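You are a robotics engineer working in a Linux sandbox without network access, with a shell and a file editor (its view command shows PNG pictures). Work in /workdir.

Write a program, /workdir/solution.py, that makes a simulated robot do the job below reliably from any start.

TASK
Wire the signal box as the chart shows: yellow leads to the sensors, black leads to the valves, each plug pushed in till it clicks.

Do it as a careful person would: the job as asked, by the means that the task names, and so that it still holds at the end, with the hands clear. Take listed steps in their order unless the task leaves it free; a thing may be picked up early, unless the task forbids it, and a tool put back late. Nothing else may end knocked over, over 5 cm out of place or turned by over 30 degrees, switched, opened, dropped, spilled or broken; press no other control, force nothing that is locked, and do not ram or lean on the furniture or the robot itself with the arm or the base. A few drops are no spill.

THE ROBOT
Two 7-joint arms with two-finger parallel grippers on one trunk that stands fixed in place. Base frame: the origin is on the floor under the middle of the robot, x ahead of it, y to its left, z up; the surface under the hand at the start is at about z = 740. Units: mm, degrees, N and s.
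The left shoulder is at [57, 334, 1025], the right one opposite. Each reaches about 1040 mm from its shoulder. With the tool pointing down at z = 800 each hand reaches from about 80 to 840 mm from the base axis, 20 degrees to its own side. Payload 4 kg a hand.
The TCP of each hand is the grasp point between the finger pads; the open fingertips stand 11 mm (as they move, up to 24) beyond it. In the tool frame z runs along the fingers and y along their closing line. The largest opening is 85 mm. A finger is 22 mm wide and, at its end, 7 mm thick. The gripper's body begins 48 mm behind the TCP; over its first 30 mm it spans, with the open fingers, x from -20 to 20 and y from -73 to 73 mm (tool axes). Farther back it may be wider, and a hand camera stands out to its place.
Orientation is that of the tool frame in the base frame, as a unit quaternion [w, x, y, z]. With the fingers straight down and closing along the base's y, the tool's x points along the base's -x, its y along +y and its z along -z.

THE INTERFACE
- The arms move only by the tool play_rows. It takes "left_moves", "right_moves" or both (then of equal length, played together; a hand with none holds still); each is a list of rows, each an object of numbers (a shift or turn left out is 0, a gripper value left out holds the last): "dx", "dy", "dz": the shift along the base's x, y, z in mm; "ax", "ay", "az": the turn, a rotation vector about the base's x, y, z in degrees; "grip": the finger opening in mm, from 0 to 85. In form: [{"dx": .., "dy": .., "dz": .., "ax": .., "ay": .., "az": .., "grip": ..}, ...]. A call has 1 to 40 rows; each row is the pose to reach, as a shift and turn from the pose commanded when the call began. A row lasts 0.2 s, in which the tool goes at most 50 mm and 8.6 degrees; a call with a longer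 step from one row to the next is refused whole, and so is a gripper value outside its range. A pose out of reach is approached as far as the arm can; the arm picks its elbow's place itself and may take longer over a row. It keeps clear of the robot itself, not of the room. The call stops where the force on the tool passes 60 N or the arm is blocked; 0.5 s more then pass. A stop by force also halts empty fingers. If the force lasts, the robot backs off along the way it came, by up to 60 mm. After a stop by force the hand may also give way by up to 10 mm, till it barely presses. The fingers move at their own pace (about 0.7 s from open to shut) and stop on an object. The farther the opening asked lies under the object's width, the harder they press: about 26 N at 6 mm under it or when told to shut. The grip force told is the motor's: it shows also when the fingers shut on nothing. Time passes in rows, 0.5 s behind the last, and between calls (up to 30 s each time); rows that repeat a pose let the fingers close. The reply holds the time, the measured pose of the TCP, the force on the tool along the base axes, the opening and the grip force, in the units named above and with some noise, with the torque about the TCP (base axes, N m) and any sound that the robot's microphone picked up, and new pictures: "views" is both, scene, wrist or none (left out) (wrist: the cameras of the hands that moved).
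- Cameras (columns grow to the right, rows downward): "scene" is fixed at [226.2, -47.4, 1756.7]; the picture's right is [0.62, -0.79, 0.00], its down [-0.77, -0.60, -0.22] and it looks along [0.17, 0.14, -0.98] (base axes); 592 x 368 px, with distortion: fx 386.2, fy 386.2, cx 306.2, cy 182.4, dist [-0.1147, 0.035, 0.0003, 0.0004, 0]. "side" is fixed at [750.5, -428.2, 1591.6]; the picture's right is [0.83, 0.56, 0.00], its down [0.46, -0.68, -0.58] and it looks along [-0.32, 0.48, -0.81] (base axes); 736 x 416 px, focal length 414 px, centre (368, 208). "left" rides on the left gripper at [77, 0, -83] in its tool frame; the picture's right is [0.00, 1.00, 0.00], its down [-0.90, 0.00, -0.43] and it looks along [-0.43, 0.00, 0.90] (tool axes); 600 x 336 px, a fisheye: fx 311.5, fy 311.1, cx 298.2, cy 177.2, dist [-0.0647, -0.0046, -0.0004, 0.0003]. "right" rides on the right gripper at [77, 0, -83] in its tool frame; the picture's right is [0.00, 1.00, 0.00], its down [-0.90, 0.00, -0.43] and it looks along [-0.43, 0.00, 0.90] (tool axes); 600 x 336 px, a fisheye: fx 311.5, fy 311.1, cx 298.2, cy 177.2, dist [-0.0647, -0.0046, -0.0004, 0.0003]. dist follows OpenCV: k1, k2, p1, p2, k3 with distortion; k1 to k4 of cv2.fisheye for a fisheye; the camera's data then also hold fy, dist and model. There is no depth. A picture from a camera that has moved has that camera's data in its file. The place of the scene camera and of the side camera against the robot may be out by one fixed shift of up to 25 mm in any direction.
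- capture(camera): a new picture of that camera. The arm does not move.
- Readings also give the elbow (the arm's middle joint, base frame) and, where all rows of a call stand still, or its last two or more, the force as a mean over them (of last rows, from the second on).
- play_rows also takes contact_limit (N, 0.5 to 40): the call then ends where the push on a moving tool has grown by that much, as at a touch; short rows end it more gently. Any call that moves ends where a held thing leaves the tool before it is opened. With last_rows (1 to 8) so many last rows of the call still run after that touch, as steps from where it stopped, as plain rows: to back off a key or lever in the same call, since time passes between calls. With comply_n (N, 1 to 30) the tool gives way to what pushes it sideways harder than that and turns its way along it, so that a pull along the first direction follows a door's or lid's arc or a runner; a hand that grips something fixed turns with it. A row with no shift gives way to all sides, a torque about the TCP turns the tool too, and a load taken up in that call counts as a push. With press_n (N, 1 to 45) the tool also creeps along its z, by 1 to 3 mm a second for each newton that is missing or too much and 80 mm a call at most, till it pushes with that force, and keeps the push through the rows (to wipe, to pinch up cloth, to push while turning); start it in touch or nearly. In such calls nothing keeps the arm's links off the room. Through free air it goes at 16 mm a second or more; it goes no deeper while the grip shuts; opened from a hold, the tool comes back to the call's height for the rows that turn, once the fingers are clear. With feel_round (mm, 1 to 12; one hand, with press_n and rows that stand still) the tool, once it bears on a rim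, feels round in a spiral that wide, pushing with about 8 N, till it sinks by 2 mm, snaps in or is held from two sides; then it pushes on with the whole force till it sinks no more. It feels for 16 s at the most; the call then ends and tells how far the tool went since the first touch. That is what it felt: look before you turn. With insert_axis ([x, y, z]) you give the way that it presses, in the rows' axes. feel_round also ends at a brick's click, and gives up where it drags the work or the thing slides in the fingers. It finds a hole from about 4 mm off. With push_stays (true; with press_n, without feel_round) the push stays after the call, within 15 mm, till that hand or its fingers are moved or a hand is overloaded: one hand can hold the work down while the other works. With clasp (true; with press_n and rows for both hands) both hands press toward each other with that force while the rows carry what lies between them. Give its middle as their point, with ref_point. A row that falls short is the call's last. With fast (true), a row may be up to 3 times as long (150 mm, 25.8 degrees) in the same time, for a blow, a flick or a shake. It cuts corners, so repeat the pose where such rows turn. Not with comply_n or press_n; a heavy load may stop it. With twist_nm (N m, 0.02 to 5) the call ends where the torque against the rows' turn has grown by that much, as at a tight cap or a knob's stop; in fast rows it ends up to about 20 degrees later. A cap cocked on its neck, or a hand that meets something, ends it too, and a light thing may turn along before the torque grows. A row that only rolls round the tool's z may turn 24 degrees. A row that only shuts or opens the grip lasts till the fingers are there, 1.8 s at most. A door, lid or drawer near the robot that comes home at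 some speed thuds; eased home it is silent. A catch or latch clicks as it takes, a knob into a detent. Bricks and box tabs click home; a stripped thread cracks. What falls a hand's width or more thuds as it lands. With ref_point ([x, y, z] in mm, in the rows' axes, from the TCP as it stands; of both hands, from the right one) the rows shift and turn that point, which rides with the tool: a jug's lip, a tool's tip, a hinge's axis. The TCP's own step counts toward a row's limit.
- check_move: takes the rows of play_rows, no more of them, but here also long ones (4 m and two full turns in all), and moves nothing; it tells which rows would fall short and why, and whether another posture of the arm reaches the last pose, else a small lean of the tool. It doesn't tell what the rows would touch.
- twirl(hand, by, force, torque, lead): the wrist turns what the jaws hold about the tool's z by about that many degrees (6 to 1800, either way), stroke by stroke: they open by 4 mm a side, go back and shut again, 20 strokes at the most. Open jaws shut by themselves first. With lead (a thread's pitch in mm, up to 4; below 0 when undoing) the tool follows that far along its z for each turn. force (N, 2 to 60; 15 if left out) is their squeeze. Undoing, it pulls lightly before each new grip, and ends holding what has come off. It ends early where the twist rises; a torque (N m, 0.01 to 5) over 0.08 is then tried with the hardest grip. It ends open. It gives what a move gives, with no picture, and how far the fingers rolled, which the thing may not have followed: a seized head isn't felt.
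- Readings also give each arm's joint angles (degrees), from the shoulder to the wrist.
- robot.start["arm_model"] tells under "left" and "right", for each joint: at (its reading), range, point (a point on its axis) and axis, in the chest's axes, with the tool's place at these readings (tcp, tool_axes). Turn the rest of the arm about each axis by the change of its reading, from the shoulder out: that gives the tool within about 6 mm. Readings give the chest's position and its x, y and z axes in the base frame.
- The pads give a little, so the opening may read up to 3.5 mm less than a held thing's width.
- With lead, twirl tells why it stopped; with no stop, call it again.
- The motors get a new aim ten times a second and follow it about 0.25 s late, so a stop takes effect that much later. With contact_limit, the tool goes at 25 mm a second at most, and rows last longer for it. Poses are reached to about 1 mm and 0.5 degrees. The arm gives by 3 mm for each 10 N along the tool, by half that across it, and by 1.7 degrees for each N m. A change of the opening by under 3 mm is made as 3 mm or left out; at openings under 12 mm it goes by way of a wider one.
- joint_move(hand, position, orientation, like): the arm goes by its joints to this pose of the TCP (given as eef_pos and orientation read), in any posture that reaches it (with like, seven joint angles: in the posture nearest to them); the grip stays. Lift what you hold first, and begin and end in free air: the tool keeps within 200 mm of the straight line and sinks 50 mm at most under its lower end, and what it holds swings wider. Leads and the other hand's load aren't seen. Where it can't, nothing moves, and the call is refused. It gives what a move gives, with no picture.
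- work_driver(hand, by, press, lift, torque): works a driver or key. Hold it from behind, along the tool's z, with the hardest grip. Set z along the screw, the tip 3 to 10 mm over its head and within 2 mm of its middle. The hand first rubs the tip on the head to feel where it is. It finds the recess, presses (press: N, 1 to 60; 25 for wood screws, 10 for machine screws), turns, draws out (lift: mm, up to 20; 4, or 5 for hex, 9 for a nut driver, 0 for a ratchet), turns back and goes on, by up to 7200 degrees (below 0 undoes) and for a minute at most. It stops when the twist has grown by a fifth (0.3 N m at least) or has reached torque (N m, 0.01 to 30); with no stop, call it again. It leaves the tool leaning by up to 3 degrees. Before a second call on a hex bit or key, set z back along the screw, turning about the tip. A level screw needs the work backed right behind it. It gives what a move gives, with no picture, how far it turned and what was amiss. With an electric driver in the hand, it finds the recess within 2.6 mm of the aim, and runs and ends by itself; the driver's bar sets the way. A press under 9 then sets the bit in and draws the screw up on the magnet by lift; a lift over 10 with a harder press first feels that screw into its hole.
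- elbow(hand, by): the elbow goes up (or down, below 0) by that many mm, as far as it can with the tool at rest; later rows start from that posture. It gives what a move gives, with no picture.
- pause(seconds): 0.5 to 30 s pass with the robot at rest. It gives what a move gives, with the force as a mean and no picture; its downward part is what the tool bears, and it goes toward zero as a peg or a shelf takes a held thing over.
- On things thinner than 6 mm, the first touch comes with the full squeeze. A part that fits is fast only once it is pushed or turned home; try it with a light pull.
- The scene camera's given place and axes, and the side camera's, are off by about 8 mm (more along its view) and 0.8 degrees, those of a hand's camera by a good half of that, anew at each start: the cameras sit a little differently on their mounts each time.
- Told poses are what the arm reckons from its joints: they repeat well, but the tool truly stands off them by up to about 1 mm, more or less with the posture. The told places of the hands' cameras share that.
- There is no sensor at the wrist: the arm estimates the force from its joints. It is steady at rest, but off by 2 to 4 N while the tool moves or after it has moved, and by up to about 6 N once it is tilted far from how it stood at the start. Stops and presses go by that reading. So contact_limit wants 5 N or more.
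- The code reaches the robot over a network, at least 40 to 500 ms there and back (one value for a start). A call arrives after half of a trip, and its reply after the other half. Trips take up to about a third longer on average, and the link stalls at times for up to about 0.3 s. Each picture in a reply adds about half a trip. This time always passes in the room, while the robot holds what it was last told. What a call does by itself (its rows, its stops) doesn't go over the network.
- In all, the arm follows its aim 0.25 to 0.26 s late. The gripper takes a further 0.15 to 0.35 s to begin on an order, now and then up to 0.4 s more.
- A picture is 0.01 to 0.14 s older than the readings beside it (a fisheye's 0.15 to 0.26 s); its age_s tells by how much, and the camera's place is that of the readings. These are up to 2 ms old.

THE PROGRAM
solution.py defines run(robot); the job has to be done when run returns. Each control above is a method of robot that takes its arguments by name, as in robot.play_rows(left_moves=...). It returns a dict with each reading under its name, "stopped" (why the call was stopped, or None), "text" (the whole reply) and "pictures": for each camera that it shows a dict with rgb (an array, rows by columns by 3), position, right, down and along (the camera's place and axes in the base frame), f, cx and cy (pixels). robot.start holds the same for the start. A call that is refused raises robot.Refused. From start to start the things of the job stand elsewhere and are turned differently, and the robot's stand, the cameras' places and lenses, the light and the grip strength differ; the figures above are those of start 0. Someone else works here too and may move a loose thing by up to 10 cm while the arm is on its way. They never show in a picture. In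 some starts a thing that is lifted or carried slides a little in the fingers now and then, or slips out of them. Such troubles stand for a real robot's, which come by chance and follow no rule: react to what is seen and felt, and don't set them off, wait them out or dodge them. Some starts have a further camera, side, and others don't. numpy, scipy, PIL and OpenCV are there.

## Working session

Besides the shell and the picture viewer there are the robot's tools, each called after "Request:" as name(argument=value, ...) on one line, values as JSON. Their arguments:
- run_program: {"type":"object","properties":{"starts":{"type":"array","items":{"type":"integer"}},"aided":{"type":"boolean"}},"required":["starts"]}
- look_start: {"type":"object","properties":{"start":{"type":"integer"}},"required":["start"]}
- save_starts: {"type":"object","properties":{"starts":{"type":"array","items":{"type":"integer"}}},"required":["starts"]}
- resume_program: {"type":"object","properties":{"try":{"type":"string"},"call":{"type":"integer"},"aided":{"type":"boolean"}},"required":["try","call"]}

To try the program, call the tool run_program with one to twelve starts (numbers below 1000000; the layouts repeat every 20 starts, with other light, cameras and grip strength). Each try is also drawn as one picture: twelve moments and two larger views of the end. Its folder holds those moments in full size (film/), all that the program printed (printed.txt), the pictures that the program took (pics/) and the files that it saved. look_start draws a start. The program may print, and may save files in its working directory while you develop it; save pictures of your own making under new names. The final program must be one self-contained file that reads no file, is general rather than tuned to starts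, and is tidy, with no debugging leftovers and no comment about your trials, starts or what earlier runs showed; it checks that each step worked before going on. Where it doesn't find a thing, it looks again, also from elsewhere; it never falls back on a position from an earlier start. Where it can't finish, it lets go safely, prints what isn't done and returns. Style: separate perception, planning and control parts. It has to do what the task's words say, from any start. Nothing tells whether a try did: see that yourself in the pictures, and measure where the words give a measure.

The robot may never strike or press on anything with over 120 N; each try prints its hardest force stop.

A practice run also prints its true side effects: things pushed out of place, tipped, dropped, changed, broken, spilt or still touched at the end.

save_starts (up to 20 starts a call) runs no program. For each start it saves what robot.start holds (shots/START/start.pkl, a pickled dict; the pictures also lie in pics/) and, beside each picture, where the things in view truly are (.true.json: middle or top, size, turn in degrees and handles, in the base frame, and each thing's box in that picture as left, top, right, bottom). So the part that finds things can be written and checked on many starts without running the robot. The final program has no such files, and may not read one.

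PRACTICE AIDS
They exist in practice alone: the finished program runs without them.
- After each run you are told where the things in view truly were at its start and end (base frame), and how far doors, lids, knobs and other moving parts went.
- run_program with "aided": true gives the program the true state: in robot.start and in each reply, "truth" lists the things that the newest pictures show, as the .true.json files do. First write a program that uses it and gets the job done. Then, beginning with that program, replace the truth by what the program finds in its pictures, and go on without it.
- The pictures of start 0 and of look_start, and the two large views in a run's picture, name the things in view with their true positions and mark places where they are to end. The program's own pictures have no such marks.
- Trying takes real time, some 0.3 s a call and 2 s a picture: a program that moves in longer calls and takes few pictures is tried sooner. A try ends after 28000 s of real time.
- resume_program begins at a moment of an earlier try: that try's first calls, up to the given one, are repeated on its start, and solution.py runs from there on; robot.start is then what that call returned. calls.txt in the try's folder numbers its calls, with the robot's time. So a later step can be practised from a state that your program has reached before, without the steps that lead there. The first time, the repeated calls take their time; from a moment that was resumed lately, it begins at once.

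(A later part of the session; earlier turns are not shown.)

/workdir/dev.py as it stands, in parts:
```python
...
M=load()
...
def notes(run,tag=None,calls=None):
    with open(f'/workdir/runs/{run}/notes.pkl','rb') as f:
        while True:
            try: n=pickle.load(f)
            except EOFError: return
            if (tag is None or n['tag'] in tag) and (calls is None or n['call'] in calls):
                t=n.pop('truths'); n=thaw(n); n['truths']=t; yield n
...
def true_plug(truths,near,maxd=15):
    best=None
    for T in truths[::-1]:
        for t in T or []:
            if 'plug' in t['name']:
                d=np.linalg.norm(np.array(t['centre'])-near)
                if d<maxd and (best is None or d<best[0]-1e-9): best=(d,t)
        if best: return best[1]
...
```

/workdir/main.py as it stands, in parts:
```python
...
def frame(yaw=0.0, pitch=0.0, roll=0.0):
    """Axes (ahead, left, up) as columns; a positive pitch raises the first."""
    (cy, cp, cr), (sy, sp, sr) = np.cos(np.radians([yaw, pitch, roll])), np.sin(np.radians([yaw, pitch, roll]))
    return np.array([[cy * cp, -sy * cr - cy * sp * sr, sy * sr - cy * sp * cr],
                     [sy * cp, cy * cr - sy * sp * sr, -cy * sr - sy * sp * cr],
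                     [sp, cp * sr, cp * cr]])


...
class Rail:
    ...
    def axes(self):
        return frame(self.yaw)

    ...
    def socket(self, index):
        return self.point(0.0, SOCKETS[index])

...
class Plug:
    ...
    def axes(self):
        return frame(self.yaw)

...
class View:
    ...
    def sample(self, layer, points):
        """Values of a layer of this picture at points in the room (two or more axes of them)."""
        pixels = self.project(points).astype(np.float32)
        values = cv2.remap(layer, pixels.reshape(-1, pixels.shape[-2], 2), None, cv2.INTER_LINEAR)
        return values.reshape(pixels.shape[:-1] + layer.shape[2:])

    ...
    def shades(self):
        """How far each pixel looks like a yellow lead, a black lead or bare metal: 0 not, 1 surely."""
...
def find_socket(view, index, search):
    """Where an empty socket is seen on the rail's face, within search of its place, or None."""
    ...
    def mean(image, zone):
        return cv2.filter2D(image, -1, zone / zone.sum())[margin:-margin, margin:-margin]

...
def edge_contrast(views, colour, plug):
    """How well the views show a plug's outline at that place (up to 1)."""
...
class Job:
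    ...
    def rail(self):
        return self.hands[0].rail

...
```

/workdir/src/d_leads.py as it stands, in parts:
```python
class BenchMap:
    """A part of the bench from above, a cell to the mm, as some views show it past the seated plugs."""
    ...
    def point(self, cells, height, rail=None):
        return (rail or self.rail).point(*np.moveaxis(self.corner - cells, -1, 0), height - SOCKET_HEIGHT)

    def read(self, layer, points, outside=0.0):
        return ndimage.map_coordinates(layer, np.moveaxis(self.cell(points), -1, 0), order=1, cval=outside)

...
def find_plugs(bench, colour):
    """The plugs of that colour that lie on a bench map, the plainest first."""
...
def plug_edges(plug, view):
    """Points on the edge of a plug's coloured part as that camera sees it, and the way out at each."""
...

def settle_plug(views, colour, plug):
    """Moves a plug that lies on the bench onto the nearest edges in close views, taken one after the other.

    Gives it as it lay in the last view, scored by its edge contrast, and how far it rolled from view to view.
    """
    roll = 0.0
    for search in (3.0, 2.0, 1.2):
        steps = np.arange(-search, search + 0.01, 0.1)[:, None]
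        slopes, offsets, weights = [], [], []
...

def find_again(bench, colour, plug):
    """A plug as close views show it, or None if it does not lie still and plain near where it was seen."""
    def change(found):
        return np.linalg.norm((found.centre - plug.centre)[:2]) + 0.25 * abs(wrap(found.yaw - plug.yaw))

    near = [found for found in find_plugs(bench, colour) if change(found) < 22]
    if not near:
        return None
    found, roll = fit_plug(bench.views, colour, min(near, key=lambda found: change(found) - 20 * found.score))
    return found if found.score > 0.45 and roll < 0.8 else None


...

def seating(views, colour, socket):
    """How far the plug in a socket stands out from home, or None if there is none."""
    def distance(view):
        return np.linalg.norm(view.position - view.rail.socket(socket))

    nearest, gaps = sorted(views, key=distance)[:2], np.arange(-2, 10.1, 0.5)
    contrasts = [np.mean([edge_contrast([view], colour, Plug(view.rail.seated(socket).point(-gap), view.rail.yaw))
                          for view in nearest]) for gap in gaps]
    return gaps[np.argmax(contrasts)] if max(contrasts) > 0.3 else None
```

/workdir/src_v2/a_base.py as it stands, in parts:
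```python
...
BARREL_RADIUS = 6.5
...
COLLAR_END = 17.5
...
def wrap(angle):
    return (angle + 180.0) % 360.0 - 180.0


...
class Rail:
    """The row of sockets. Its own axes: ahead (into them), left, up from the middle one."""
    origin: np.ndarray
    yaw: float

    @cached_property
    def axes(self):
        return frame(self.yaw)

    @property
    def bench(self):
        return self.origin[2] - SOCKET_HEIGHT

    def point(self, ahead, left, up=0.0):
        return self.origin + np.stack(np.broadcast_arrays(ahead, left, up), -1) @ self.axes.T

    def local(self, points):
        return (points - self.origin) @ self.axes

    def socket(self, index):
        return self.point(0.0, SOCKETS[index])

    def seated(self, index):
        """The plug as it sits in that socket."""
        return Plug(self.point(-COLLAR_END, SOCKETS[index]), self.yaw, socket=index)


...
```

```bash
cd /workdir && ls; cat dev.py; echo ------; cat cv.py; echo ------; cat sv.py; echo -----; cat t14.py; echo ----; cat t12.py; echo ---; cat mkres.py; nproc
```

```text
__pycache__
build.sh
caltest.py
cl.py
cv.py
dev.py
exp
griptest.py
ih.py
lib.py
main.py
meas.py
meas2.py
meas3.py
mk.sh
mkres.py
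pf.py
pics
railtest.py
runs
shots
show.py
solution.py
src
src_v1
src_v2
start0
summ.py
sv.py
t1.py
t10.py
t11.py
t12.py
t13.py
t14.py
t2.py
t3.py
t4.py
t5.py
t6.py
t7.py
t8.py
t9.py
tmp
up.py
import sys, glob, types, pickle, numpy as np, cv2
def load():
    src=''.join(open(f).read() for f in sorted(glob.glob('/workdir/src/[a-y]_*.py')))
    open('/workdir/main.py','w').write(src.rstrip()+'\n')
    import importlib, main
    return main
M=load()
from scipy.spatial.transform import Rotation as Rot
def qR(q): return Rot.from_quat([q[1],q[2],q[3],q[0]]).as_matrix()
def mount0(start,h):
    p=start['pictures'][h]; A=np.array([p['right'],p['down'],p['along']])
    return np.array([0,0,0,*(A@(np.array(p['position'])-start[h+'_eef_pos']))])
def dataset(s):
    d=pickle.load(open(f'/workdir/runs/006_start{s}/data.pkl','rb')); st=pickle.load(open(f'/workdir/shots/{s}/start.pkl','rb'))
    m={h:mount0(st,h) for h in M.HANDS}
    rail,sc=M.locate_rail([M.View(st['pictures'][h],np.array(st[h+'_eef_pos']),qR(st[h+'_orientation']),85,m[h]) for h in M.HANDS])
    V=[M.View(x['pic'],np.array(x['pos']),qR(x['quat']),85,m[x['hand']]) for x in d['data']]
    rails={}
    for h in M.HANDS:
        r,mm,n=M.calibrate([v for v,x in zip(V,d['data']) if x['hand']==h and x['tag'] in('cal','label')],rail,m[h])
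        rails[h]=r
        for v,x in zip(V,d['data']):
            if x['hand']==h: v.place(mm,r)
        print(s,h,round(float(sc),2),n,np.round(r.origin,2),round(r.yaw,2),np.round(np.degrees(mm[:3]),2),np.round(mm[3:]-m[h][3:],2))
    return V,rails,d['data']
def draw(views,plugs,paths=(),extra=None):
    ims={c:M.BenchMap(views,c,6.5) for c in M.COLOURS}
    y,k=ims['yellow'].tint,ims['black'].tint
    im=np.dstack([255*(1-np.maximum(y,k)),255*(1-k)-40*y*(1-k),255*(1-k)-20*y*(1-k)]); im[~ims['yellow'].seen]=200
    im=im.astype(np.uint8); b=ims['yellow']
    for p in plugs:
        a,t=b.cell(p.point(np.array([0,35.])))[:,::-1].astype(int)
        cv2.line(im,tuple(a),tuple(t),(0,0,255),1); cv2.putText(im,'%.2f'%p.score,tuple(a+[8,0]),0,.4,(255,0,0),1)
    for i,q in enumerate(paths):
        cv2.polylines(im,[q[:,::-1].round().astype(np.int32)],False,[(0,0,255),(0,160,0),(255,0,0),(255,0,255)][i%4],1)
    return im
def thaw(x):
    if isinstance(x,dict):
        k=x.get('kind'); d={a:thaw(b) for a,b in x.items() if a!='kind'}
        if k=='View':
            v=M.View.__new__(M.View); v.__dict__.update(d); v.rgb=cv2.imdecode(d['png'],1).astype(np.float32); return v
        if k: return getattr(M,k)(**{a:b for a,b in d.items() if a in getattr(M,k).__dataclass_fields__})
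        return d
    if isinstance(x,(list,tuple)): return type(x)(thaw(v) for v in x)
    return x
def notes(run,tag=None,calls=None):
    with open(f'/workdir/runs/{run}/notes.pkl','rb') as f:
        while True:
            try: n=pickle.load(f)
            except EOFError: return
            if (tag is None or n['tag'] in tag) and (calls is None or n['call'] in calls):
                t=n.pop('truths'); n=thaw(n); n['truths']=t; yield n
def calls(run): return pickle.load(open(f'/workdir/runs/{run}/calls.pkl','rb'))
def topview(views,x0=-330,half=400,h=6.5):
    a,l=np.meshgrid(np.arange(10,x0,-1.),np.arange(half,-half,-1.),indexing='ij'); tot=0;W=1e-12
    for v in views:
        P=v.rail.point(a,l,h-42); r=v.position-P; w=(200*r[...,2]/(r**2).sum(-1))**16*v.sample(v.sharp,P)
        tot=tot+w[...,None]*v.sample(v.balanced,P); W=W+w
    return np.clip(tot/W[...,None]*[185,150,110],0,255)[...,::-1].astype(np.uint8).copy()
def grid(ims,cols):
    H=max(i.shape[0] for i in ims); W=max(i.shape[1] for i in ims); rows=(len(ims)+cols-1)//cols
    o=np.zeros((H*rows,W*cols,3),np.uint8)
    for k,i in enumerate(ims):
        r,c=divmod(k,cols); o[r*H:r*H+i.shape[0],c*W:c*W+i.shape[1]]=i
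    cv2.imwrite('/workdir/tmp/a.png',o)
def true_plug(truths,near,maxd=15):
    best=None
    for T in truths[::-1]:
        for t in T or []:
            if 'plug' in t['name']:
                d=np.linalg.norm(np.array(t['centre'])-near)
                if d<maxd and (best is None or d<best[0]-1e-9): best=(d,t)
        if best: return best[1]
def crop(v,p,S=3.0,hw=45,hh=62,model=True,gamma=.7,more=()):
    c=v.project(p.centre).round().astype(int); x0,y0=c[0]-hw,c[1]-hh
    im=cv2.getRectSubPix(v.rgb,(2*hw+1,2*hh+1),(float(c[0]),float(c[1])))[...,::-1]
    im=cv2.resize(255*(im/255)**gamma,None,fx=S,fy=S,interpolation=cv2.INTER_CUBIC).clip(0,255).astype(np.uint8)
    for q,col in ([(p,(0,0,255))] if model else [])+list(more):
        t=np.linspace(0,2*np.pi,17)
        for s,r in((26.5,1.75),(17.5,6),(11.5,6.5),(-11.5,6.5),(-21.5,3)):
            for u in (v.project(q.point(s,r*np.cos(t),r*np.sin(t)))-[x0,y0]+.5)*S-.5: cv2.circle(im,tuple(u.round().astype(int)),1,col,-1)
    return im[::-1,::-1].copy()
def drawleads(views,leads,x0=-330,half=450,label=''):
    im=topview(views,x0,half); r=views[0].rail
    def px(P): q=r.local(P); return np.stack([half-q[...,1],10-q[...,0]],-1).round().astype(np.int32)
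    for i,l in enumerate(leads):
        col=[(0,0,255),(0,160,0),(255,0,0),(255,0,255),(255,255,0),(0,100,255),(255,255,255)][i%7]
        for u in px(l.cable)[::2]: cv2.circle(im,tuple(u.tolist()),1,col,-1)
        for p in l.plugs:
            a,b=px(p.point(np.array([0,30.]))); cv2.line(im,tuple(a.tolist()),tuple(b.tolist()),col,1)
        cv2.putText(im,'%.0f'%l.doubt,tuple(px(l.cable[len(l.cable)//2]).tolist()),0,.45,col,1)
    cv2.putText(im,label,(3,im.shape[0]-5),0,.5,(0,0,0),1)
    return im
------
from dev import *
# cv.py run:call,call ...  close views and clutter maps, with what the planner now makes of them
import collections,time
M.log=lambda *a:None
def show(n,r):
    st=pickle.load(open('shots/%d/start.pkl'%(int(r.split('start')[1])%20),'rb')); RR=[M.Reach(st,h) for h in M.HANDS]
    V=n['views']; tug=n['tag']=='tug'; p=n['plug'] if tug else (n['seen'] or n['guess']); rail=V[0].rail
    R=RR[n.get('hand','right')=='right']; t0=time.time()
    about=n['lead'][15] if tug else p.centre
    b=M.BenchMap(V,n['seated'],about,190 if tug else 110)
    if not tug: p=M.find_again(b,n['colour'],n['guess']) or p
    cable,tint=M.follow_cable(b,n['colour'],n['lead'],p)
    C=M.Clutter(b,p,cable); W=120 if tug else 75; S=132/W
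    yaw=M.bearing(n['lead'][6]-n['lead'][20]) if tug else p.yaw; ref=M.Plug(about,yaw)
    A,L=np.meshgrid(np.arange(W,-W,-1/S),np.arange(W,-W,-1/S),indexing='ij'); P=ref.point(A,L)
    out=[(255*(v.sample(v.rgb,P)/255)**.7)[...,::-1].astype(np.uint8).copy() for v in V[:3:2]]
    px=lambda Q:((W-((Q-about)@ref.axes)[...,1::-1])*S).round().astype(np.int32)
    if tug:
        G=list(M.cable_grips(R,rail,C,cable,tint)); cost,pull=M.choose_pull(R,RR,rail,C,G,p,n.get('socket',11)); g=pull and pull[0]
        marks=[(g.way[0],g.opening),(g.pose,g.opening),(pull[1],g.opening)] if pull else []
        txt='%.1f g%.1f'%(cost,g.cost) if g else 'none'
    else:
        g=M.choose_grasp(R,rail,C,p,cable,tint,n['socket']); txt='%.1f p%d sc%.2f'%(g.cost,g.hold.pitch if g.hold else 99,p.score)
        marks=[(g.way[0],g.opening),(g.way[-1],g.opening),(g.pose,g.opening if g.pose is g.way[-1] else M.COMB_OPENING)] if g.hold else []
    for hang in (True,False):
        h=C.heights(P,hang); im=cv2.applyColorMap((h*6).clip(0,255).astype(np.uint8),cv2.COLORMAP_JET); im[h<.5]=255
        for q in px(cable)[::3]: cv2.circle(im,tuple(q.tolist()),1,(0,0,0),-1)
        for s in(1,-1):
            cv2.polylines(im,[px(p.point(np.array(M.PLUG_SHAPE[0]),s*np.array(M.PLUG_SHAPE[1])))],False,(0,0,0))
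            for (m,o),col in zip(marks,((0,160,0),(255,0,255),(0,0,255))): k=o/2; cv2.polylines(im,[px(m.place(np.c_[[-11,11,11,-11.],s*np.array([k,k,k+7.5,k+7.5]),[24]*4]))],True,col)
        cv2.putText(im,r.split('start')[1]+':%d'%n['call'] if hang else txt,(3,15),0,.5,(0,0,0),1); out.append(im)
    print(r,n['call'],n['tag'],txt,'%.1fs'%(time.time()-t0))
    return out
if __name__=='__main__':
    ims=[]
    for a in sys.argv[1:]:
        r,cs=a.split(':'); cs=range(*map(int,cs.split('-'))) if '-' in cs else [int(c) for c in cs.split(',')]
        for n in notes(r,['close','tug'],cs): ims+=show(n,r)
    grid(ims,8 if len(ims)>16 else 4)
------
from dev import *
# sv.py cols run:call,call[:centre] ...   (top views of surveys with the leads found)
ims=[]
for a in sys.argv[2:]:
  run,cs,*rest=a.split(':'); cs=range(*map(int,cs.split('-'))) if '-' in cs else [int(c) for c in cs.split(',')]
  for n in notes(run,['survey'],cs):
    im=drawleads(n['views'][:8],n['leads'],-360,450)
    if rest: mid=int(rest[0]); im=im[:,max(450-mid-250,0):450-mid+250].copy()
    cv2.putText(im,run.split('start')[1]+':%d'%n['call'],(3,im.shape[0]-5),0,.5,(0,255,255),1); ims.append(im)
grid(ims,int(sys.argv[1]))
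-----
from dev import *
ims=[]
for r in ("014_start4","013_start3","013_start1","012_start0","012_start9"):
  for n in notes(r,['inspect']):
    V=n['views']; out=[]
    for s in range(14):
        col="yellow" if s<8 else "black"; near=sorted(V,key=lambda v:np.linalg.norm(v.position-v.rail.socket(s)))[:2]
        gaps=np.arange(-2,10.1,.5)
        c=np.array([[M.edge_contrast([v],col,M.Plug(v.rail.seated(s).point(-g),v.rail.yaw)) for v in near] for g in gaps]); k=c.mean(1).argmax()
        out.append("%s%.2f/%.2f"%("*" if s in n['seated'] else " ",*c[k]))
        if r=="014_start4" and s>=8 or r=="013_start3" and s>=11:
            for v in near: ims.append(crop(v,v.rail.seated(s),S=2.4,hw=45,hh=55,model=False))
    print(r,n['call'],' '.join(out))
grid(ims,6)
----
# planner on the fresh layouts, from the start pictures
from dev import *
import time
M.log=lambda *a: L.append(a)
W=[M.Wire('yellow',s) for s in((0,5),(1,7),(2,4),(3,6))]+[M.Wire('black',s) for s in((9,11),(10,12),(8,13))]
import os, collections
D=pickle.load(open('tmp/fresh.pkl','rb')) if os.path.exists('tmp/fresh.pkl') else {}
for s in range(20):
    st=pickle.load(open(f'shots/{s}/start.pkl','rb'))
    if s not in D:
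        V=[M.View(st['pictures'][h],M.Pose(np.array(st[h+'_eef_pos']),qR(st[h+'_orientation'])),85,mount0(st,h)) for h in M.HANDS]
        rail,sc=M.locate_rail(V)
        for v in V: v.rail=rail
        D[s]=rail,M.find_leads(V,'yellow',[],4,[])+M.find_leads(V,'black',[],3,[]); pickle.dump(D,open('tmp/fresh.pkl','wb'))
    rail,leads=D[s]; R=[M.Reach(st,h) for h in M.HANDS]; seated=set(); L=[]; out=[]; n=len(leads); t0=time.time()
    while leads:
        step=M.choose_step(R,rail,W,leads,seated,collections.Counter())
        w=next(w for w in W if step.socket in w.sockets); seated|=set(w.sockets); leads=[l for l in leads if l is not step.lead]
        out.append('%s%d>%d(%.0f)'%(step.lead.colour[0],rail.local(step.plug.centre)[1],step.socket,L[-1][1]))
    print(s,n,int(rail.origin[0]),*out,'%.1fs'%(time.time()-t0))
---
# mkres.py run call [extra.py] : solution.py that resumes the job at that call of an earlier try
from dev import *
import os,base64
run,call=sys.argv[1],int(sys.argv[2]); s=int(run.split('start')[1])
st=pickle.load(open('shots/%d/start.pkl'%(s%20),'rb'))
last=None
for n in notes(run,['survey']):
    if last is None or n['call']<=call+7: last=n
    else: break
S={}
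for h,v in zip(M.HANDS,last['views'][:2]):
    S[h]=dict(origin=v.rail.origin.tolist(),yaw=float(v.rail.yaw),mount=[*Rot.from_matrix(v.axes@np.linalg.inv(v.told_axes)).as_rotvec().tolist(),*np.linalg.solve(v.told_axes.T,v.position-v.pose.tcp).tolist()],
              point=np.array(st['arm_model'][h]['point']).tolist())
seated=sorted(int(x) for x in last['seated']); print(last['call'],seated)
leads=[(l.colour,[(p.centre.tolist(),float(p.yaw),p.socket) for p in l.plugs]) for l in last['leads']]
os.system('sh build.sh')
open('solution.py','a').write(f'''

def _resume(robot):
    S={S!r}
    start=robot.start; start["arm_model"]={{h:dict(point=S[h]["point"]) for h in HANDS}}
    start["pictures"]={{h:dict(right=[1,0,0],down=[0,1,0],along=[0,0,1],position=np.zeros(3)) for h in HANDS}}
    job=Job(robot)
    for h in job.hands: h.rail=Rail(np.array(S[h.name]["origin"]),S[h.name]["yaw"]); h.mount=np.array(S[h.name]["mount"])
    job.wires=[Wire("yellow" if a<8 else "black",(a,b)) for a,b in [(0, 5), (1, 7), (2, 4), (3, 6), (9, 11), (10, 12), (8, 13)]]
    job.seated=set({seated!r}); job.served=set(job.seated)
    job.leads=[Lead(c,tuple(Plug(np.array(p),y,socket=k) for p,y,k in P),None) for c,P in {leads!r}]
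    job.prepare=lambda: None
    return job
def _run(robot): _resume(robot).do()
'''+(open(sys.argv[3]).read() if len(sys.argv)>3 else ''))
2
```

```bash
cd /workdir && ls -d tries/* 2>/dev/null | tail -30; ls tries/* -d | head -3; find . -maxdepth 3 -name log.txt | tail -20
```

```text
./runs/008_start0/log.txt
./runs/013_start4/log.txt
./runs/012_start9/log.txt
./runs/013_start3/log.txt
./runs/010_start2/log.txt
./runs/011_start0/log.txt
./runs/014_start4/log.txt
./runs/012_start0/log.txt
./runs/010_start0/log.txt
./runs/013_start5/log.txt
./runs/013_start1/log.txt
./runs/010_start1/log.txt
./runs/008_start4/log.txt
./runs/008_start9/log.txtls: cannot access 'tries/*': No such file or directory
```

```bash
cd /workdir && cat > t15.py <<'E'
from dev import *
import itertools,time
def tilted(rail,s,gap,yaw,pitch):
    p=M.Plug(np.zeros(3),rail.yaw+yaw); p.__dict__['axes']=M.frame(rail.yaw+yaw,pitch); p.centre=rail.socket(s)-p.axes[:,0]*(M.COLLAR_END+gap); return p
for r in ("014_start4","013_start3","013_start1","012_start0","012_start9"):
  for n in notes(r,['inspect']):
    V=n['views']; out=[]; t0=time.time()
    for s in range(14):
        col="yellow" if s<8 else "black"; near=sorted(V,key=lambda v:np.linalg.norm(v.position-v.rail.socket(s)))[:2]
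        best=max((np.mean([M.edge_contrast([v],col,tilted(v.rail,s,g,y,p)) for v in near]),g,y,p) for g in np.arange(-1,9.1,1) for y in (-6,-3,0,3,6) for p in (-4,0,4))
        e=[M.find_socket(v,s,2) is not None for v in near]
        out.append("%s%.2f,%d,%d,%d%s"%("*" if s in n['seated'] else " ",*best,''.join('E' if x else '-' for x in e)))
    print(r,n['call'],'%.1fs'%(time.time()-t0),' '.join(out))
E
python t15.py
```

```text
014_start4 276 1.9s *0.59,-1,0,0-- *0.49,0,0,0-- *0.56,0,0,0-- *0.66,0,0,0-- *0.79,0,0,0-- *0.78,0,-3,0-- *0.77,0,-3,0-- *0.80,0,-3,0-- *0.69,-1,0,0-- *0.69,-1,6,4-- *0.63,1,0,-4-- *0.52,0,-3,-4-- *0.47,1,-6,0-- *0.55,0,-3,0--
013_start3 320 2.2s *0.55,-1,0,0-- *0.50,-1,0,0-- *0.49,-1,0,0-- *0.56,-1,0,0-- *0.76,0,-3,-4-- *0.75,-1,-3,4-- *0.80,-1,-3,0-- *0.79,-1,-3,0-- *0.63,-1,0,0-- *0.61,-1,0,0-- *0.56,-1,0,0-- *0.44,0,0,-4-- *0.43,1,-3,-4E- *0.44,-1,0,4--
013_start1 427 2.3s *0.62,0,0,0-- *0.56,-1,0,0-- *0.56,0,0,0-- *0.63,0,0,0-- *0.82,0,-3,-4-- *0.79,-1,-3,4-- *0.78,-1,-3,4-- *0.82,-1,0,4--  0.04,2,-6,-4EE *0.62,-1,3,4-- *0.60,0,0,4-- *0.61,0,0,0-- *0.51,0,0,0-- *0.51,0,0,0--
013_start1 451 2.0s *0.60,-1,0,0-- *0.55,-1,0,0-- *0.56,-1,0,0-- *0.63,-1,0,0-- *0.79,0,-3,-4-- *0.77,-1,-3,4-- *0.82,-1,0,0-- *0.85,-1,0,0-- *0.69,-1,0,0-- *0.60,-1,3,4-- *0.61,1,0,0-- *0.53,1,0,-4-- *0.46,0,-3,-4-- *0.53,0,-3,0--
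012_start0 202 1.3s  0.12,0,6,4EE  0.15,0,6,4EE *0.58,-1,0,0-- *0.65,-1,0,0-- *0.80,0,-3,-4--  0.00,2,0,-4EE *0.79,-1,-3,0--  0.00,9,6,4EE *0.68,0,6,0-- *0.70,-1,0,0--  0.05,2,-6,4EE  0.09,0,6,4EE  0.07,1,0,0EE *0.06,0,-3,4EE
012_start0 331 1.4s  0.10,-1,6,4EE *0.52,-1,3,0-- *0.56,-1,0,0-- *0.21,0,-3,0EE *0.86,-1,0,0--  0.00,9,6,4EE *0.79,-1,0,0-- *0.80,-1,-3,0-- *0.67,0,6,0-- *0.71,-1,0,0-- *0.57,0,0,-4-- *0.48,0,0,0-- *0.46,1,0,-4-- *0.49,-1,0,4--
012_start0 399 1.3s *0.61,-1,0,-4-- *0.55,-1,0,0-- *0.58,-1,0,0-- *0.66,-1,0,0-- *0.89,-1,0,0-- *0.79,-1,0,0-- *0.84,-1,0,0-- *0.84,-1,0,0-- *0.65,0,6,0-- *0.67,-1,0,0-- *0.58,0,0,-4-- *0.47,0,0,0-- *0.45,-1,0,0-- *0.51,-1,0,4--
012_start9 312 1.5s *0.60,0,0,0-- *0.60,-1,0,0-- *0.62,0,0,0-- *0.70,-1,0,0-- *0.79,0,0,4-- *0.73,0,0,-4-- *0.77,0,0,0-- *0.84,0,0,0--  0.04,1,6,4EE *0.74,0,-3,-4-- *0.70,0,0,0-- *0.11,2,0,-4EE *0.55,0,-3,0--  0.04,2,-6,4EE
012_start9 391 2.0s *0.62,0,0,-4-- *0.57,0,0,-4-- *0.53,0,0,0-- *0.58,1,-3,-4-- *0.80,0,-3,0-- *0.74,-1,-3,0-- *0.78,-1,-3,0-- *0.84,-1,-3,0-- *0.72,-1,-3,0-- *0.72,0,-3,0-- *0.66,0,-3,0-- *0.63,0,-3,0-- *0.58,0,-3,0-- *0.64,0,-3,0--
```

```bash
cd /workdir && cp -r src src_v3pre && python - <<'E'
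import re
def sub(f,a,b,n=1):
    s=open(f).read(); assert s.count(a)>=1,(f,a); 
    if n==1: assert s.count(a)==1,(f,a,s.count(a))
    open(f,'w').write(s.replace(a,b))
sub('src/a_base.py','''    yaw: float
    score: float = 1.0
    socket: int = None

    @cached_property
    def axes(self):
        return frame(self.yaw)
''','''    yaw: float
    pitch: float = 0.0
    score: float = 1.0
    socket: int = None

    @cached_property
    def axes(self):
        return frame(self.yaw, self.pitch)
''')
s=open('src/d_leads.py').read()
i=s.index('def seating(')
s=s[:i]+'''def seating(views, colour, socket):
    """How far the plug in a socket stands out from home, or None if there is none. Its cable may pull it askew."""
    def contrast(view, gap, yaw, pitch):
        centre = view.rail.socket(socket) - (COLLAR_END + gap) * frame(view.rail.yaw + yaw, pitch)[:, 0]
        return edge_contrast([view], colour, Plug(centre, view.rail.yaw + yaw, pitch))

    nearest = sorted(views, key=lambda view: np.linalg.norm(view.position - view.rail.socket(socket)))[:2]
    best, gap = max((np.mean([contrast(view, gap, yaw, pitch) for view in nearest]), gap)
                    for gap, yaw, pitch in itertools.product(range(-1, 10), range(-6, 7, 3), (-4, 0, 4)))
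    return gap if best > 0.32 else None
'''
i=s.index('def settle_plug('); j=s.index('def find_again(')
s=s[:i]+'''def settle_plug(views, colour, plug, propped):
    """Moves a plug onto the nearest edges in close views, taken one after the other.

    It lies flat on the bench unless it is propped up on something. Gives it as it lay in the last view,
    scored by its edge contrast, and how far it rolled from view to view.
    """
    roll = 0.0
    for search in (3.0, 3.0, 2.0, 1.2)[not propped:]:
        steps = np.arange(-search, search + 0.01, 0.1)[:, None]
        slopes, offsets, weights = [], [], []
        for age, view in enumerate(reversed(views)):
            then = replace(plug, centre=plug.point(0.0, -age * roll))
            points, out = plug_edges(then, view)
            drop = np.subtract(*(view.sample(view.shades[colour], points + (steps + gap)[..., None] * out)
                                 for gap in (-0.6, 0.6)))
            drop *= np.exp(-(steps / search) ** 2 / 4)
            crest = np.maximum(drop - 0.7 * drop.max(0), 0) + 1e-9
            offsets.append((crest * steps).sum(0) / crest.sum(0))
            weights.append(np.clip(drop.max(0) / 0.4, 0, 1) ** 2)
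            way, lever = out @ plug.axes, np.radians((points - then.centre) @ plug.axes[:, 0])
            slopes.append(np.c_[way, lever[:, None] * way[:, 1:], -age * way[:, 1], np.ones(len(way))])
        slopes, offsets, weights = np.vstack(slopes), np.hstack(offsets), np.hstack(weights)
        # The unknowns: the shift along the plug's axes, its yaw, pitch and roll, and how far the edges are blurred out.
        usual = np.array([0, 0, views[0].rail.bench + BARREL_RADIUS - plug.centre[2], 0, -plug.pitch, -roll, 0])
        stiffness = 0.7 / np.array([10, 10, 6 if propped else 0.6, 20, 20 if propped else 0.1, 0.3, 0.5])
        change = optimize.least_squares(lambda x: np.r_[weights * (slopes @ x - offsets), stiffness * (x - usual)],
                                        np.zeros(7), loss="cauchy", f_scale=0.4).x
        plug = Plug(plug.point(*change[:3]), plug.yaw + change[3], plug.pitch + change[4])
        roll += change[5]
    score = np.mean([edge_contrast([view], colour, replace(plug, centre=plug.point(0.0, -age * roll)))
                     for age, view in enumerate(reversed(views))])
    return replace(plug, score=score), abs(roll)


def fit_plug(views, colour, guess):
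    """The best that settle_plug makes of some places round a guess."""
    starts = [Plug(guess.point(ahead), guess.yaw + turn) for ahead in (0, -4, 4) for turn in (0, -12, 12, -24, 24)]
    return max((settle_plug(views, colour, start, False) for start in starts), key=lambda fit: fit[0].score - 0.05 * fit[1])


'''+s[j:]
open('src/d_leads.py','w').write(s)
E
cat > t16.py <<'E'
from dev import *
import time
runs=sys.argv[1:]
for r in runs:
  for n in notes(r,['close']):
    V=n['views']; col=n['colour']; g=n['guess']; b=M.BenchMap(V,n['seated'],g.centre,110)
    ch=lambda f: np.linalg.norm((f.centre-g.centre)[:2])+.25*abs(M.wrap(f.yaw-g.yaw))
    near=[f for f in M.find_plugs(b,col) if ch(f)<22]
    if not near: print(r,n['call'],'none'); continue
    q=min(near,key=lambda f:ch(f)-20*f.score); t0=time.time()
    p,roll=M.fit_plug(V,col,q); t1=time.time()
    fits=[M.settle_plug(V,col,M.Plug(base.centre+up*M.UP,base.yaw,pi),True) for base in (p,) for up,pi in ((0,0),(3,-14),(3,14),(4,0),(8,0),(7,-22),(7,22))]
    f,fr=max(fits,key=lambda x:x[0].score-.05*x[1]); t=true_plug(n['truths'],p.centre)
    bz=V[0].rail.bench
    print(r,n['call'],col[0],'flat %.2f z%.1f r%.1f | free %.2f z%.1f p%.1f r%.1f d%.1f yaw%.1f'%(p.score,p.centre[2]-bz,roll,f.score,f.centre[2]-bz,f.pitch,fr,np.linalg.norm((f.centre-p.centre)[:2]),f.yaw-p.yaw),'|',t and {k:v for k,v in t.items() if k in('centre','tilt','turn','size')},'%.1f %.1f'%(t1-t0,time.time()-t1))
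E
python t16.py 013_start1 014_start4 013_start3 2>&1 | cut -c1-200
```

```text
013_start1 29 y flat 0.93 z6.5 r0.0 | free 0.93 z6.4 p-2.8 r0.1 d0.1 yaw-0.1 | {'centre': [642.0, 164.0, 746.0], 'size': [13.0, 13.0, 48.0], 'tilt': 90} 0.3 0.2
013_start1 49 y flat 0.92 z6.6 r0.0 | free 0.91 z6.6 p-1.4 r0.0 d0.1 yaw0.0 | {'centre': [641.0, 105.0, 747.0], 'size': [13.0, 13.0, 48.0], 'tilt': 90} 0.2 0.1
013_start1 69 y flat 0.91 z5.8 r0.2 | free 0.90 z5.6 p-2.2 r0.2 d0.1 yaw0.2 | {'centre': [676.0, 275.0, 746.0], 'size': [13.0, 13.0, 48.0], 'tilt': 90} 0.3 0.1
013_start1 89 y flat 0.82 z6.6 r0.0 | free 0.81 z6.7 p-2.1 r0.0 d0.1 yaw-0.1 | {'centre': [710.0, 333.0, 747.0], 'size': [13.0, 13.0, 48.0], 'tilt': 90} 0.3 0.2
013_start1 109 b flat 0.85 z6.7 r0.2 | free 0.84 z7.4 p-1.1 r0.0 d0.3 yaw-0.2 | None 0.3 0.2
013_start1 129 b flat 0.81 z8.9 r0.1 | free 0.81 z8.8 p-2.6 r0.1 d0.1 yaw-0.1 | None 0.5 0.3
013_start1 153 b flat 0.86 z6.5 r0.0 | free 0.86 z6.4 p-1.3 r0.0 d0.0 yaw0.0 | None 0.4 0.2
013_start1 191 b flat 0.84 z6.7 r0.1 | free 0.83 z7.1 p-1.0 r0.0 d0.2 yaw0.1 | None 0.4 0.3
013_start1 211 y flat 0.77 z6.5 r0.1 | free 0.76 z6.6 p-4.6 r0.0 d0.1 yaw-0.7 | {'centre': [579.0, 297.0, 746.0], 'size': [13.0, 13.0, 48.0], 'tilt': 90} 0.4 0.3
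013_start1 230 y flat 0.91 z6.4 r0.3 | free 0.90 z6.2 p-2.2 r0.3 d0.1 yaw-0.1 | {'centre': [546.0, 283.0, 747.0], 'size': [13.0, 13.0, 48.0], 'tilt': 90} 0.4 0.2
013_start1 250 y flat 0.91 z6.5 r0.0 | free 0.91 z6.6 p-1.5 r0.0 d0.1 yaw-0.4 | {'centre': [612.0, 337.0, 747.0], 'size': [13.0, 13.0, 48.0], 'tilt': 90} 0.4 0.2
013_start1 269 y flat 0.88 z6.6 r0.0 | free 0.88 z9.4 p-0.7 r1.0 d1.7 yaw-0.2 | {'centre': [618.0, 49.0, 746.0], 'size': [13.0, 13.0, 48.0], 'tilt': 90} 0.4 0.2
013_start1 289 y flat 0.85 z6.5 r0.2 | free 0.84 z6.7 p-2.4 r0.3 d0.2 yaw0.1 | {'centre': [618.0, 16.0, 747.0], 'size': [13.0, 13.0, 48.0], 'tilt': 90} 0.4 0.3
013_start1 309 b flat 0.72 z7.0 r0.0 | free 0.71 z7.8 p-1.4 r0.3 d0.4 yaw-0.0 | {'centre': [613.0, -97.0, 747.0], 'size': [13.0, 13.0, 48.0], 'tilt': 90} 0.5 0.3
013_start1 328 b flat 0.64 z6.6 r0.1 | free 0.64 z7.0 p-0.9 r0.0 d0.3 yaw0.2 | {'centre': [580.0, -78.0, 747.0], 'size': [13.0, 13.0, 48.0], 'tilt': 90} 0.4 0.2
013_start1 347 b flat 0.78 z6.6 r0.0 | free 0.78 z6.8 p-0.5 r0.1 d0.2 yaw-0.0 | {'centre': [543.0, -85.0, 747.0], 'size': [13.0, 13.0, 48.0], 'tilt': 90} 0.3 0.2
013_start1 379 b flat 0.81 z8.1 r0.3 | free 0.81 z8.8 p-7.6 r0.0 d0.4 yaw-0.3 | {'centre': [644.0, -52.0, 748.0], 'size': [13.0, 13.0, 48.0], 'tilt': 84} 0.4 0.3
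013_start1 397 b flat 0.69 z13.5 r0.0 | free 0.70 z15.4 p-11.4 r0.7 d1.0 yaw-0.0 | {'centre': [597.0, -46.0, 752.0], 'size': [13.0, 13.0, 48.0], 'tilt': 81} 0.5 0.2
013_start1 433 b flat 0.67 z11.4 r0.0 | free 0.68 z13.0 p-12.6 r0.5 d0.7 yaw-0.3 | {'centre': [597.0, -47.0, 751.0], 'size': [13.0, 13.0, 48.0], 'tilt': 81} 0.5 0.3
014_start4 8 b flat 0.46 z6.7 r0.0 | free 0.42 z8.4 p-11.4 r0.8 d1.1 yaw-1.1 | None 0.4 0.3
014_start4 30 b flat 0.66 z6.7 r0.3 | free 0.65 z7.8 p-3.3 r0.0 d0.4 yaw0.2 | None 0.3 0.2
014_start4 54 y flat 0.84 z6.5 r0.0 | free 0.83 z6.6 p-2.3 r0.1 d0.1 yaw0.6 | {'centre': [643.0, 137.0, 747.0], 'size': [13.0, 13.0, 48.0], 'tilt': 90} 0.4 0.2
014_start4 78 y flat 0.68 z6.4 r0.0 | free 0.67 z5.6 p-5.9 r0.1 d0.2 yaw0.7 | {'centre': [620.0, 188.0, 747.0], 'size': [13.0, 13.0, 48.0], 'tilt': 90} 0.5 0.2
014_start4 105 b flat 0.79 z6.5 r0.0 | free 0.79 z6.7 p-1.9 r0.1 d0.1 yaw-0.0 | None 0.5 0.2
014_start4 127 b flat 0.59 z6.6 r0.2 | free 0.54 z7.8 p4.4 r0.0 d1.1 yaw2.4 | None 0.3 0.2
014_start4 158 b flat 0.61 z6.7 r0.0 | free 0.61 z7.1 p-1.2 r0.1 d0.3 yaw0.3 | None 0.2 0.1
014_start4 178 b flat 0.77 z6.5 r0.0 | free 0.77 z6.6 p-0.4 r0.1 d0.1 yaw0.1 | None 0.2 0.1
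014_start4 202 b flat 0.60 z7.4 r1.6 | free 0.65 z11.4 p-20.9 r0.0 d1.7 yaw-0.0 | None 0.3 0.1
014_start4 212 b flat 0.62 z6.6 r1.8 | free 0.65 z11.4 p-20.1 r0.0 d1.9 yaw-1.6 | None 0.5 0.3
014_start4 226 b flat 0.59 z8.3 r1.1 | free 0.67 z11.8 p-21.5 r0.1 d1.4 yaw0.4 | None 0.4 0.3
014_start4 240 b flat 0.57 z9.6 r0.8 | free 0.63 z12.0 p-18.6 r0.1 d0.8 yaw-0.6 | None 0.5 0.3
013_start3 27 b flat 0.82 z6.4 r0.3 | free 0.83 z6.0 p-1.9 r0.3 d0.1 yaw0.1 | {'centre': [668.0, -184.0, 746.0], 'size': [13.0, 13.0, 48.0], 'tilt': 90} 0.3 0.2
013_start3 45 b flat 0.79 z6.5 r0.7 | free 0.77 z8.1 p-4.6 r0.1 d0.9 yaw-0.6 | {'centre': [665.0, -136.0, 747.0], 'size': [13.0, 13.0, 48.0], 'tilt': 90} 0.4 0.3
013_start3 63 y flat 0.86 z6.4 r0.2 | free 0.85 z6.3 p-5.1 r0.1 d0.1 yaw0.1 | {'centre': [678.0, 197.0, 746.0], 'size': [13.0, 13.0, 48.0], 'tilt': 90} 0.4 0.2
013_start3 81 y flat 0.82 z6.4 r0.2 | free 0.81 z6.2 p-4.1 r0.1 d0.1 yaw-0.1 | {'centre': [688.0, 242.0, 747.0], 'size': [13.0, 13.0, 48.0], 'tilt': 90} 0.4 0.3
013_start3 99 y flat 0.87 z6.5 r0.0 | free 0.87 z6.5 p-2.5 r0.1 d0.1 yaw0.0 | {'centre': [647.0, 116.0, 746.0], 'size': [13.0, 13.0, 48.0], 'tilt': 90} 0.4 0.2
013_start3 117 y flat 0.87 z6.4 r0.0 | free 0.86 z6.0 p-3.7 r0.0 d0.2 yaw-0.3 | {'centre': [681.0, 167.0, 747.0], 'size': [13.0, 13.0, 48.0], 'tilt': 90} 0.3 0.3
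013_start3 137 y flat 0.86 z6.4 r0.1 | free 0.85 z6.0 p-4.4 r0.1 d0.2 yaw0.3 | {'centre': [630.0, -46.0, 746.0], 'size': [13.0, 13.0, 48.0], 'tilt': 90} 0.4 0.2
013_start3 157 y flat 0.83 z6.7 r0.0 | free 0.83 z7.6 p-2.4 r0.3 d0.6 yaw-0.5 | {'centre': [653.0, -94.0, 747.0], 'size': [13.0, 13.0, 48.0], 'tilt': 90} 0.4 0.2
013_start3 177 b flat 0.72 z7.2 r0.0 | free 0.72 z7.9 p-5.0 r0.2 d0.4 yaw-0.5 | None 0.5 0.3
013_start3 195 b flat 0.62 z7.1 r0.0 | free 0.61 z7.7 p-0.0 r0.1 d0.1 yaw1.4 | None 0.4 0.2
013_start3 229 b flat 0.76 z7.4 r0.1 | free 0.77 z7.7 p-1.3 r0.0 d0.3 yaw-0.1 | None 0.5 0.2
013_start3 249 b flat 0.74 z6.5 r0.1 | free 0.75 z6.6 p-2.3 r0.0 d0.2 yaw0.0 | None 0.4 0.3
013_start3 269 y flat 0.73 z6.6 r0.5 | free 0.73 z7.5 p-4.6 r0.0 d0.6 yaw0.2 | {'centre': [650.0, 6.0, 747.0], 'size': [13.0, 13.0, 48.0], 'tilt': 90} 0.3 0.1
013_start3 288 y flat 0.85 z6.5 r0.1 | free 0.85 z6.4 p-1.6 r0.0 d0.1 yaw0.0 | {'centre': [620.0, 41.0, 747.0], 'size': [13.0, 13.0, 48.0], 'tilt': 90} 0.3 0.1
013_start3 306 y flat 0.80 z6.6 r0.1 | free 0.79 z8.4 p-3.5 r0.7 d1.1 yaw-1.0 | {'centre': [594.0, -81.0, 747.0], 'size': [13.0, 13.0, 48.0], 'tilt': 90} 0.3 0.2
```

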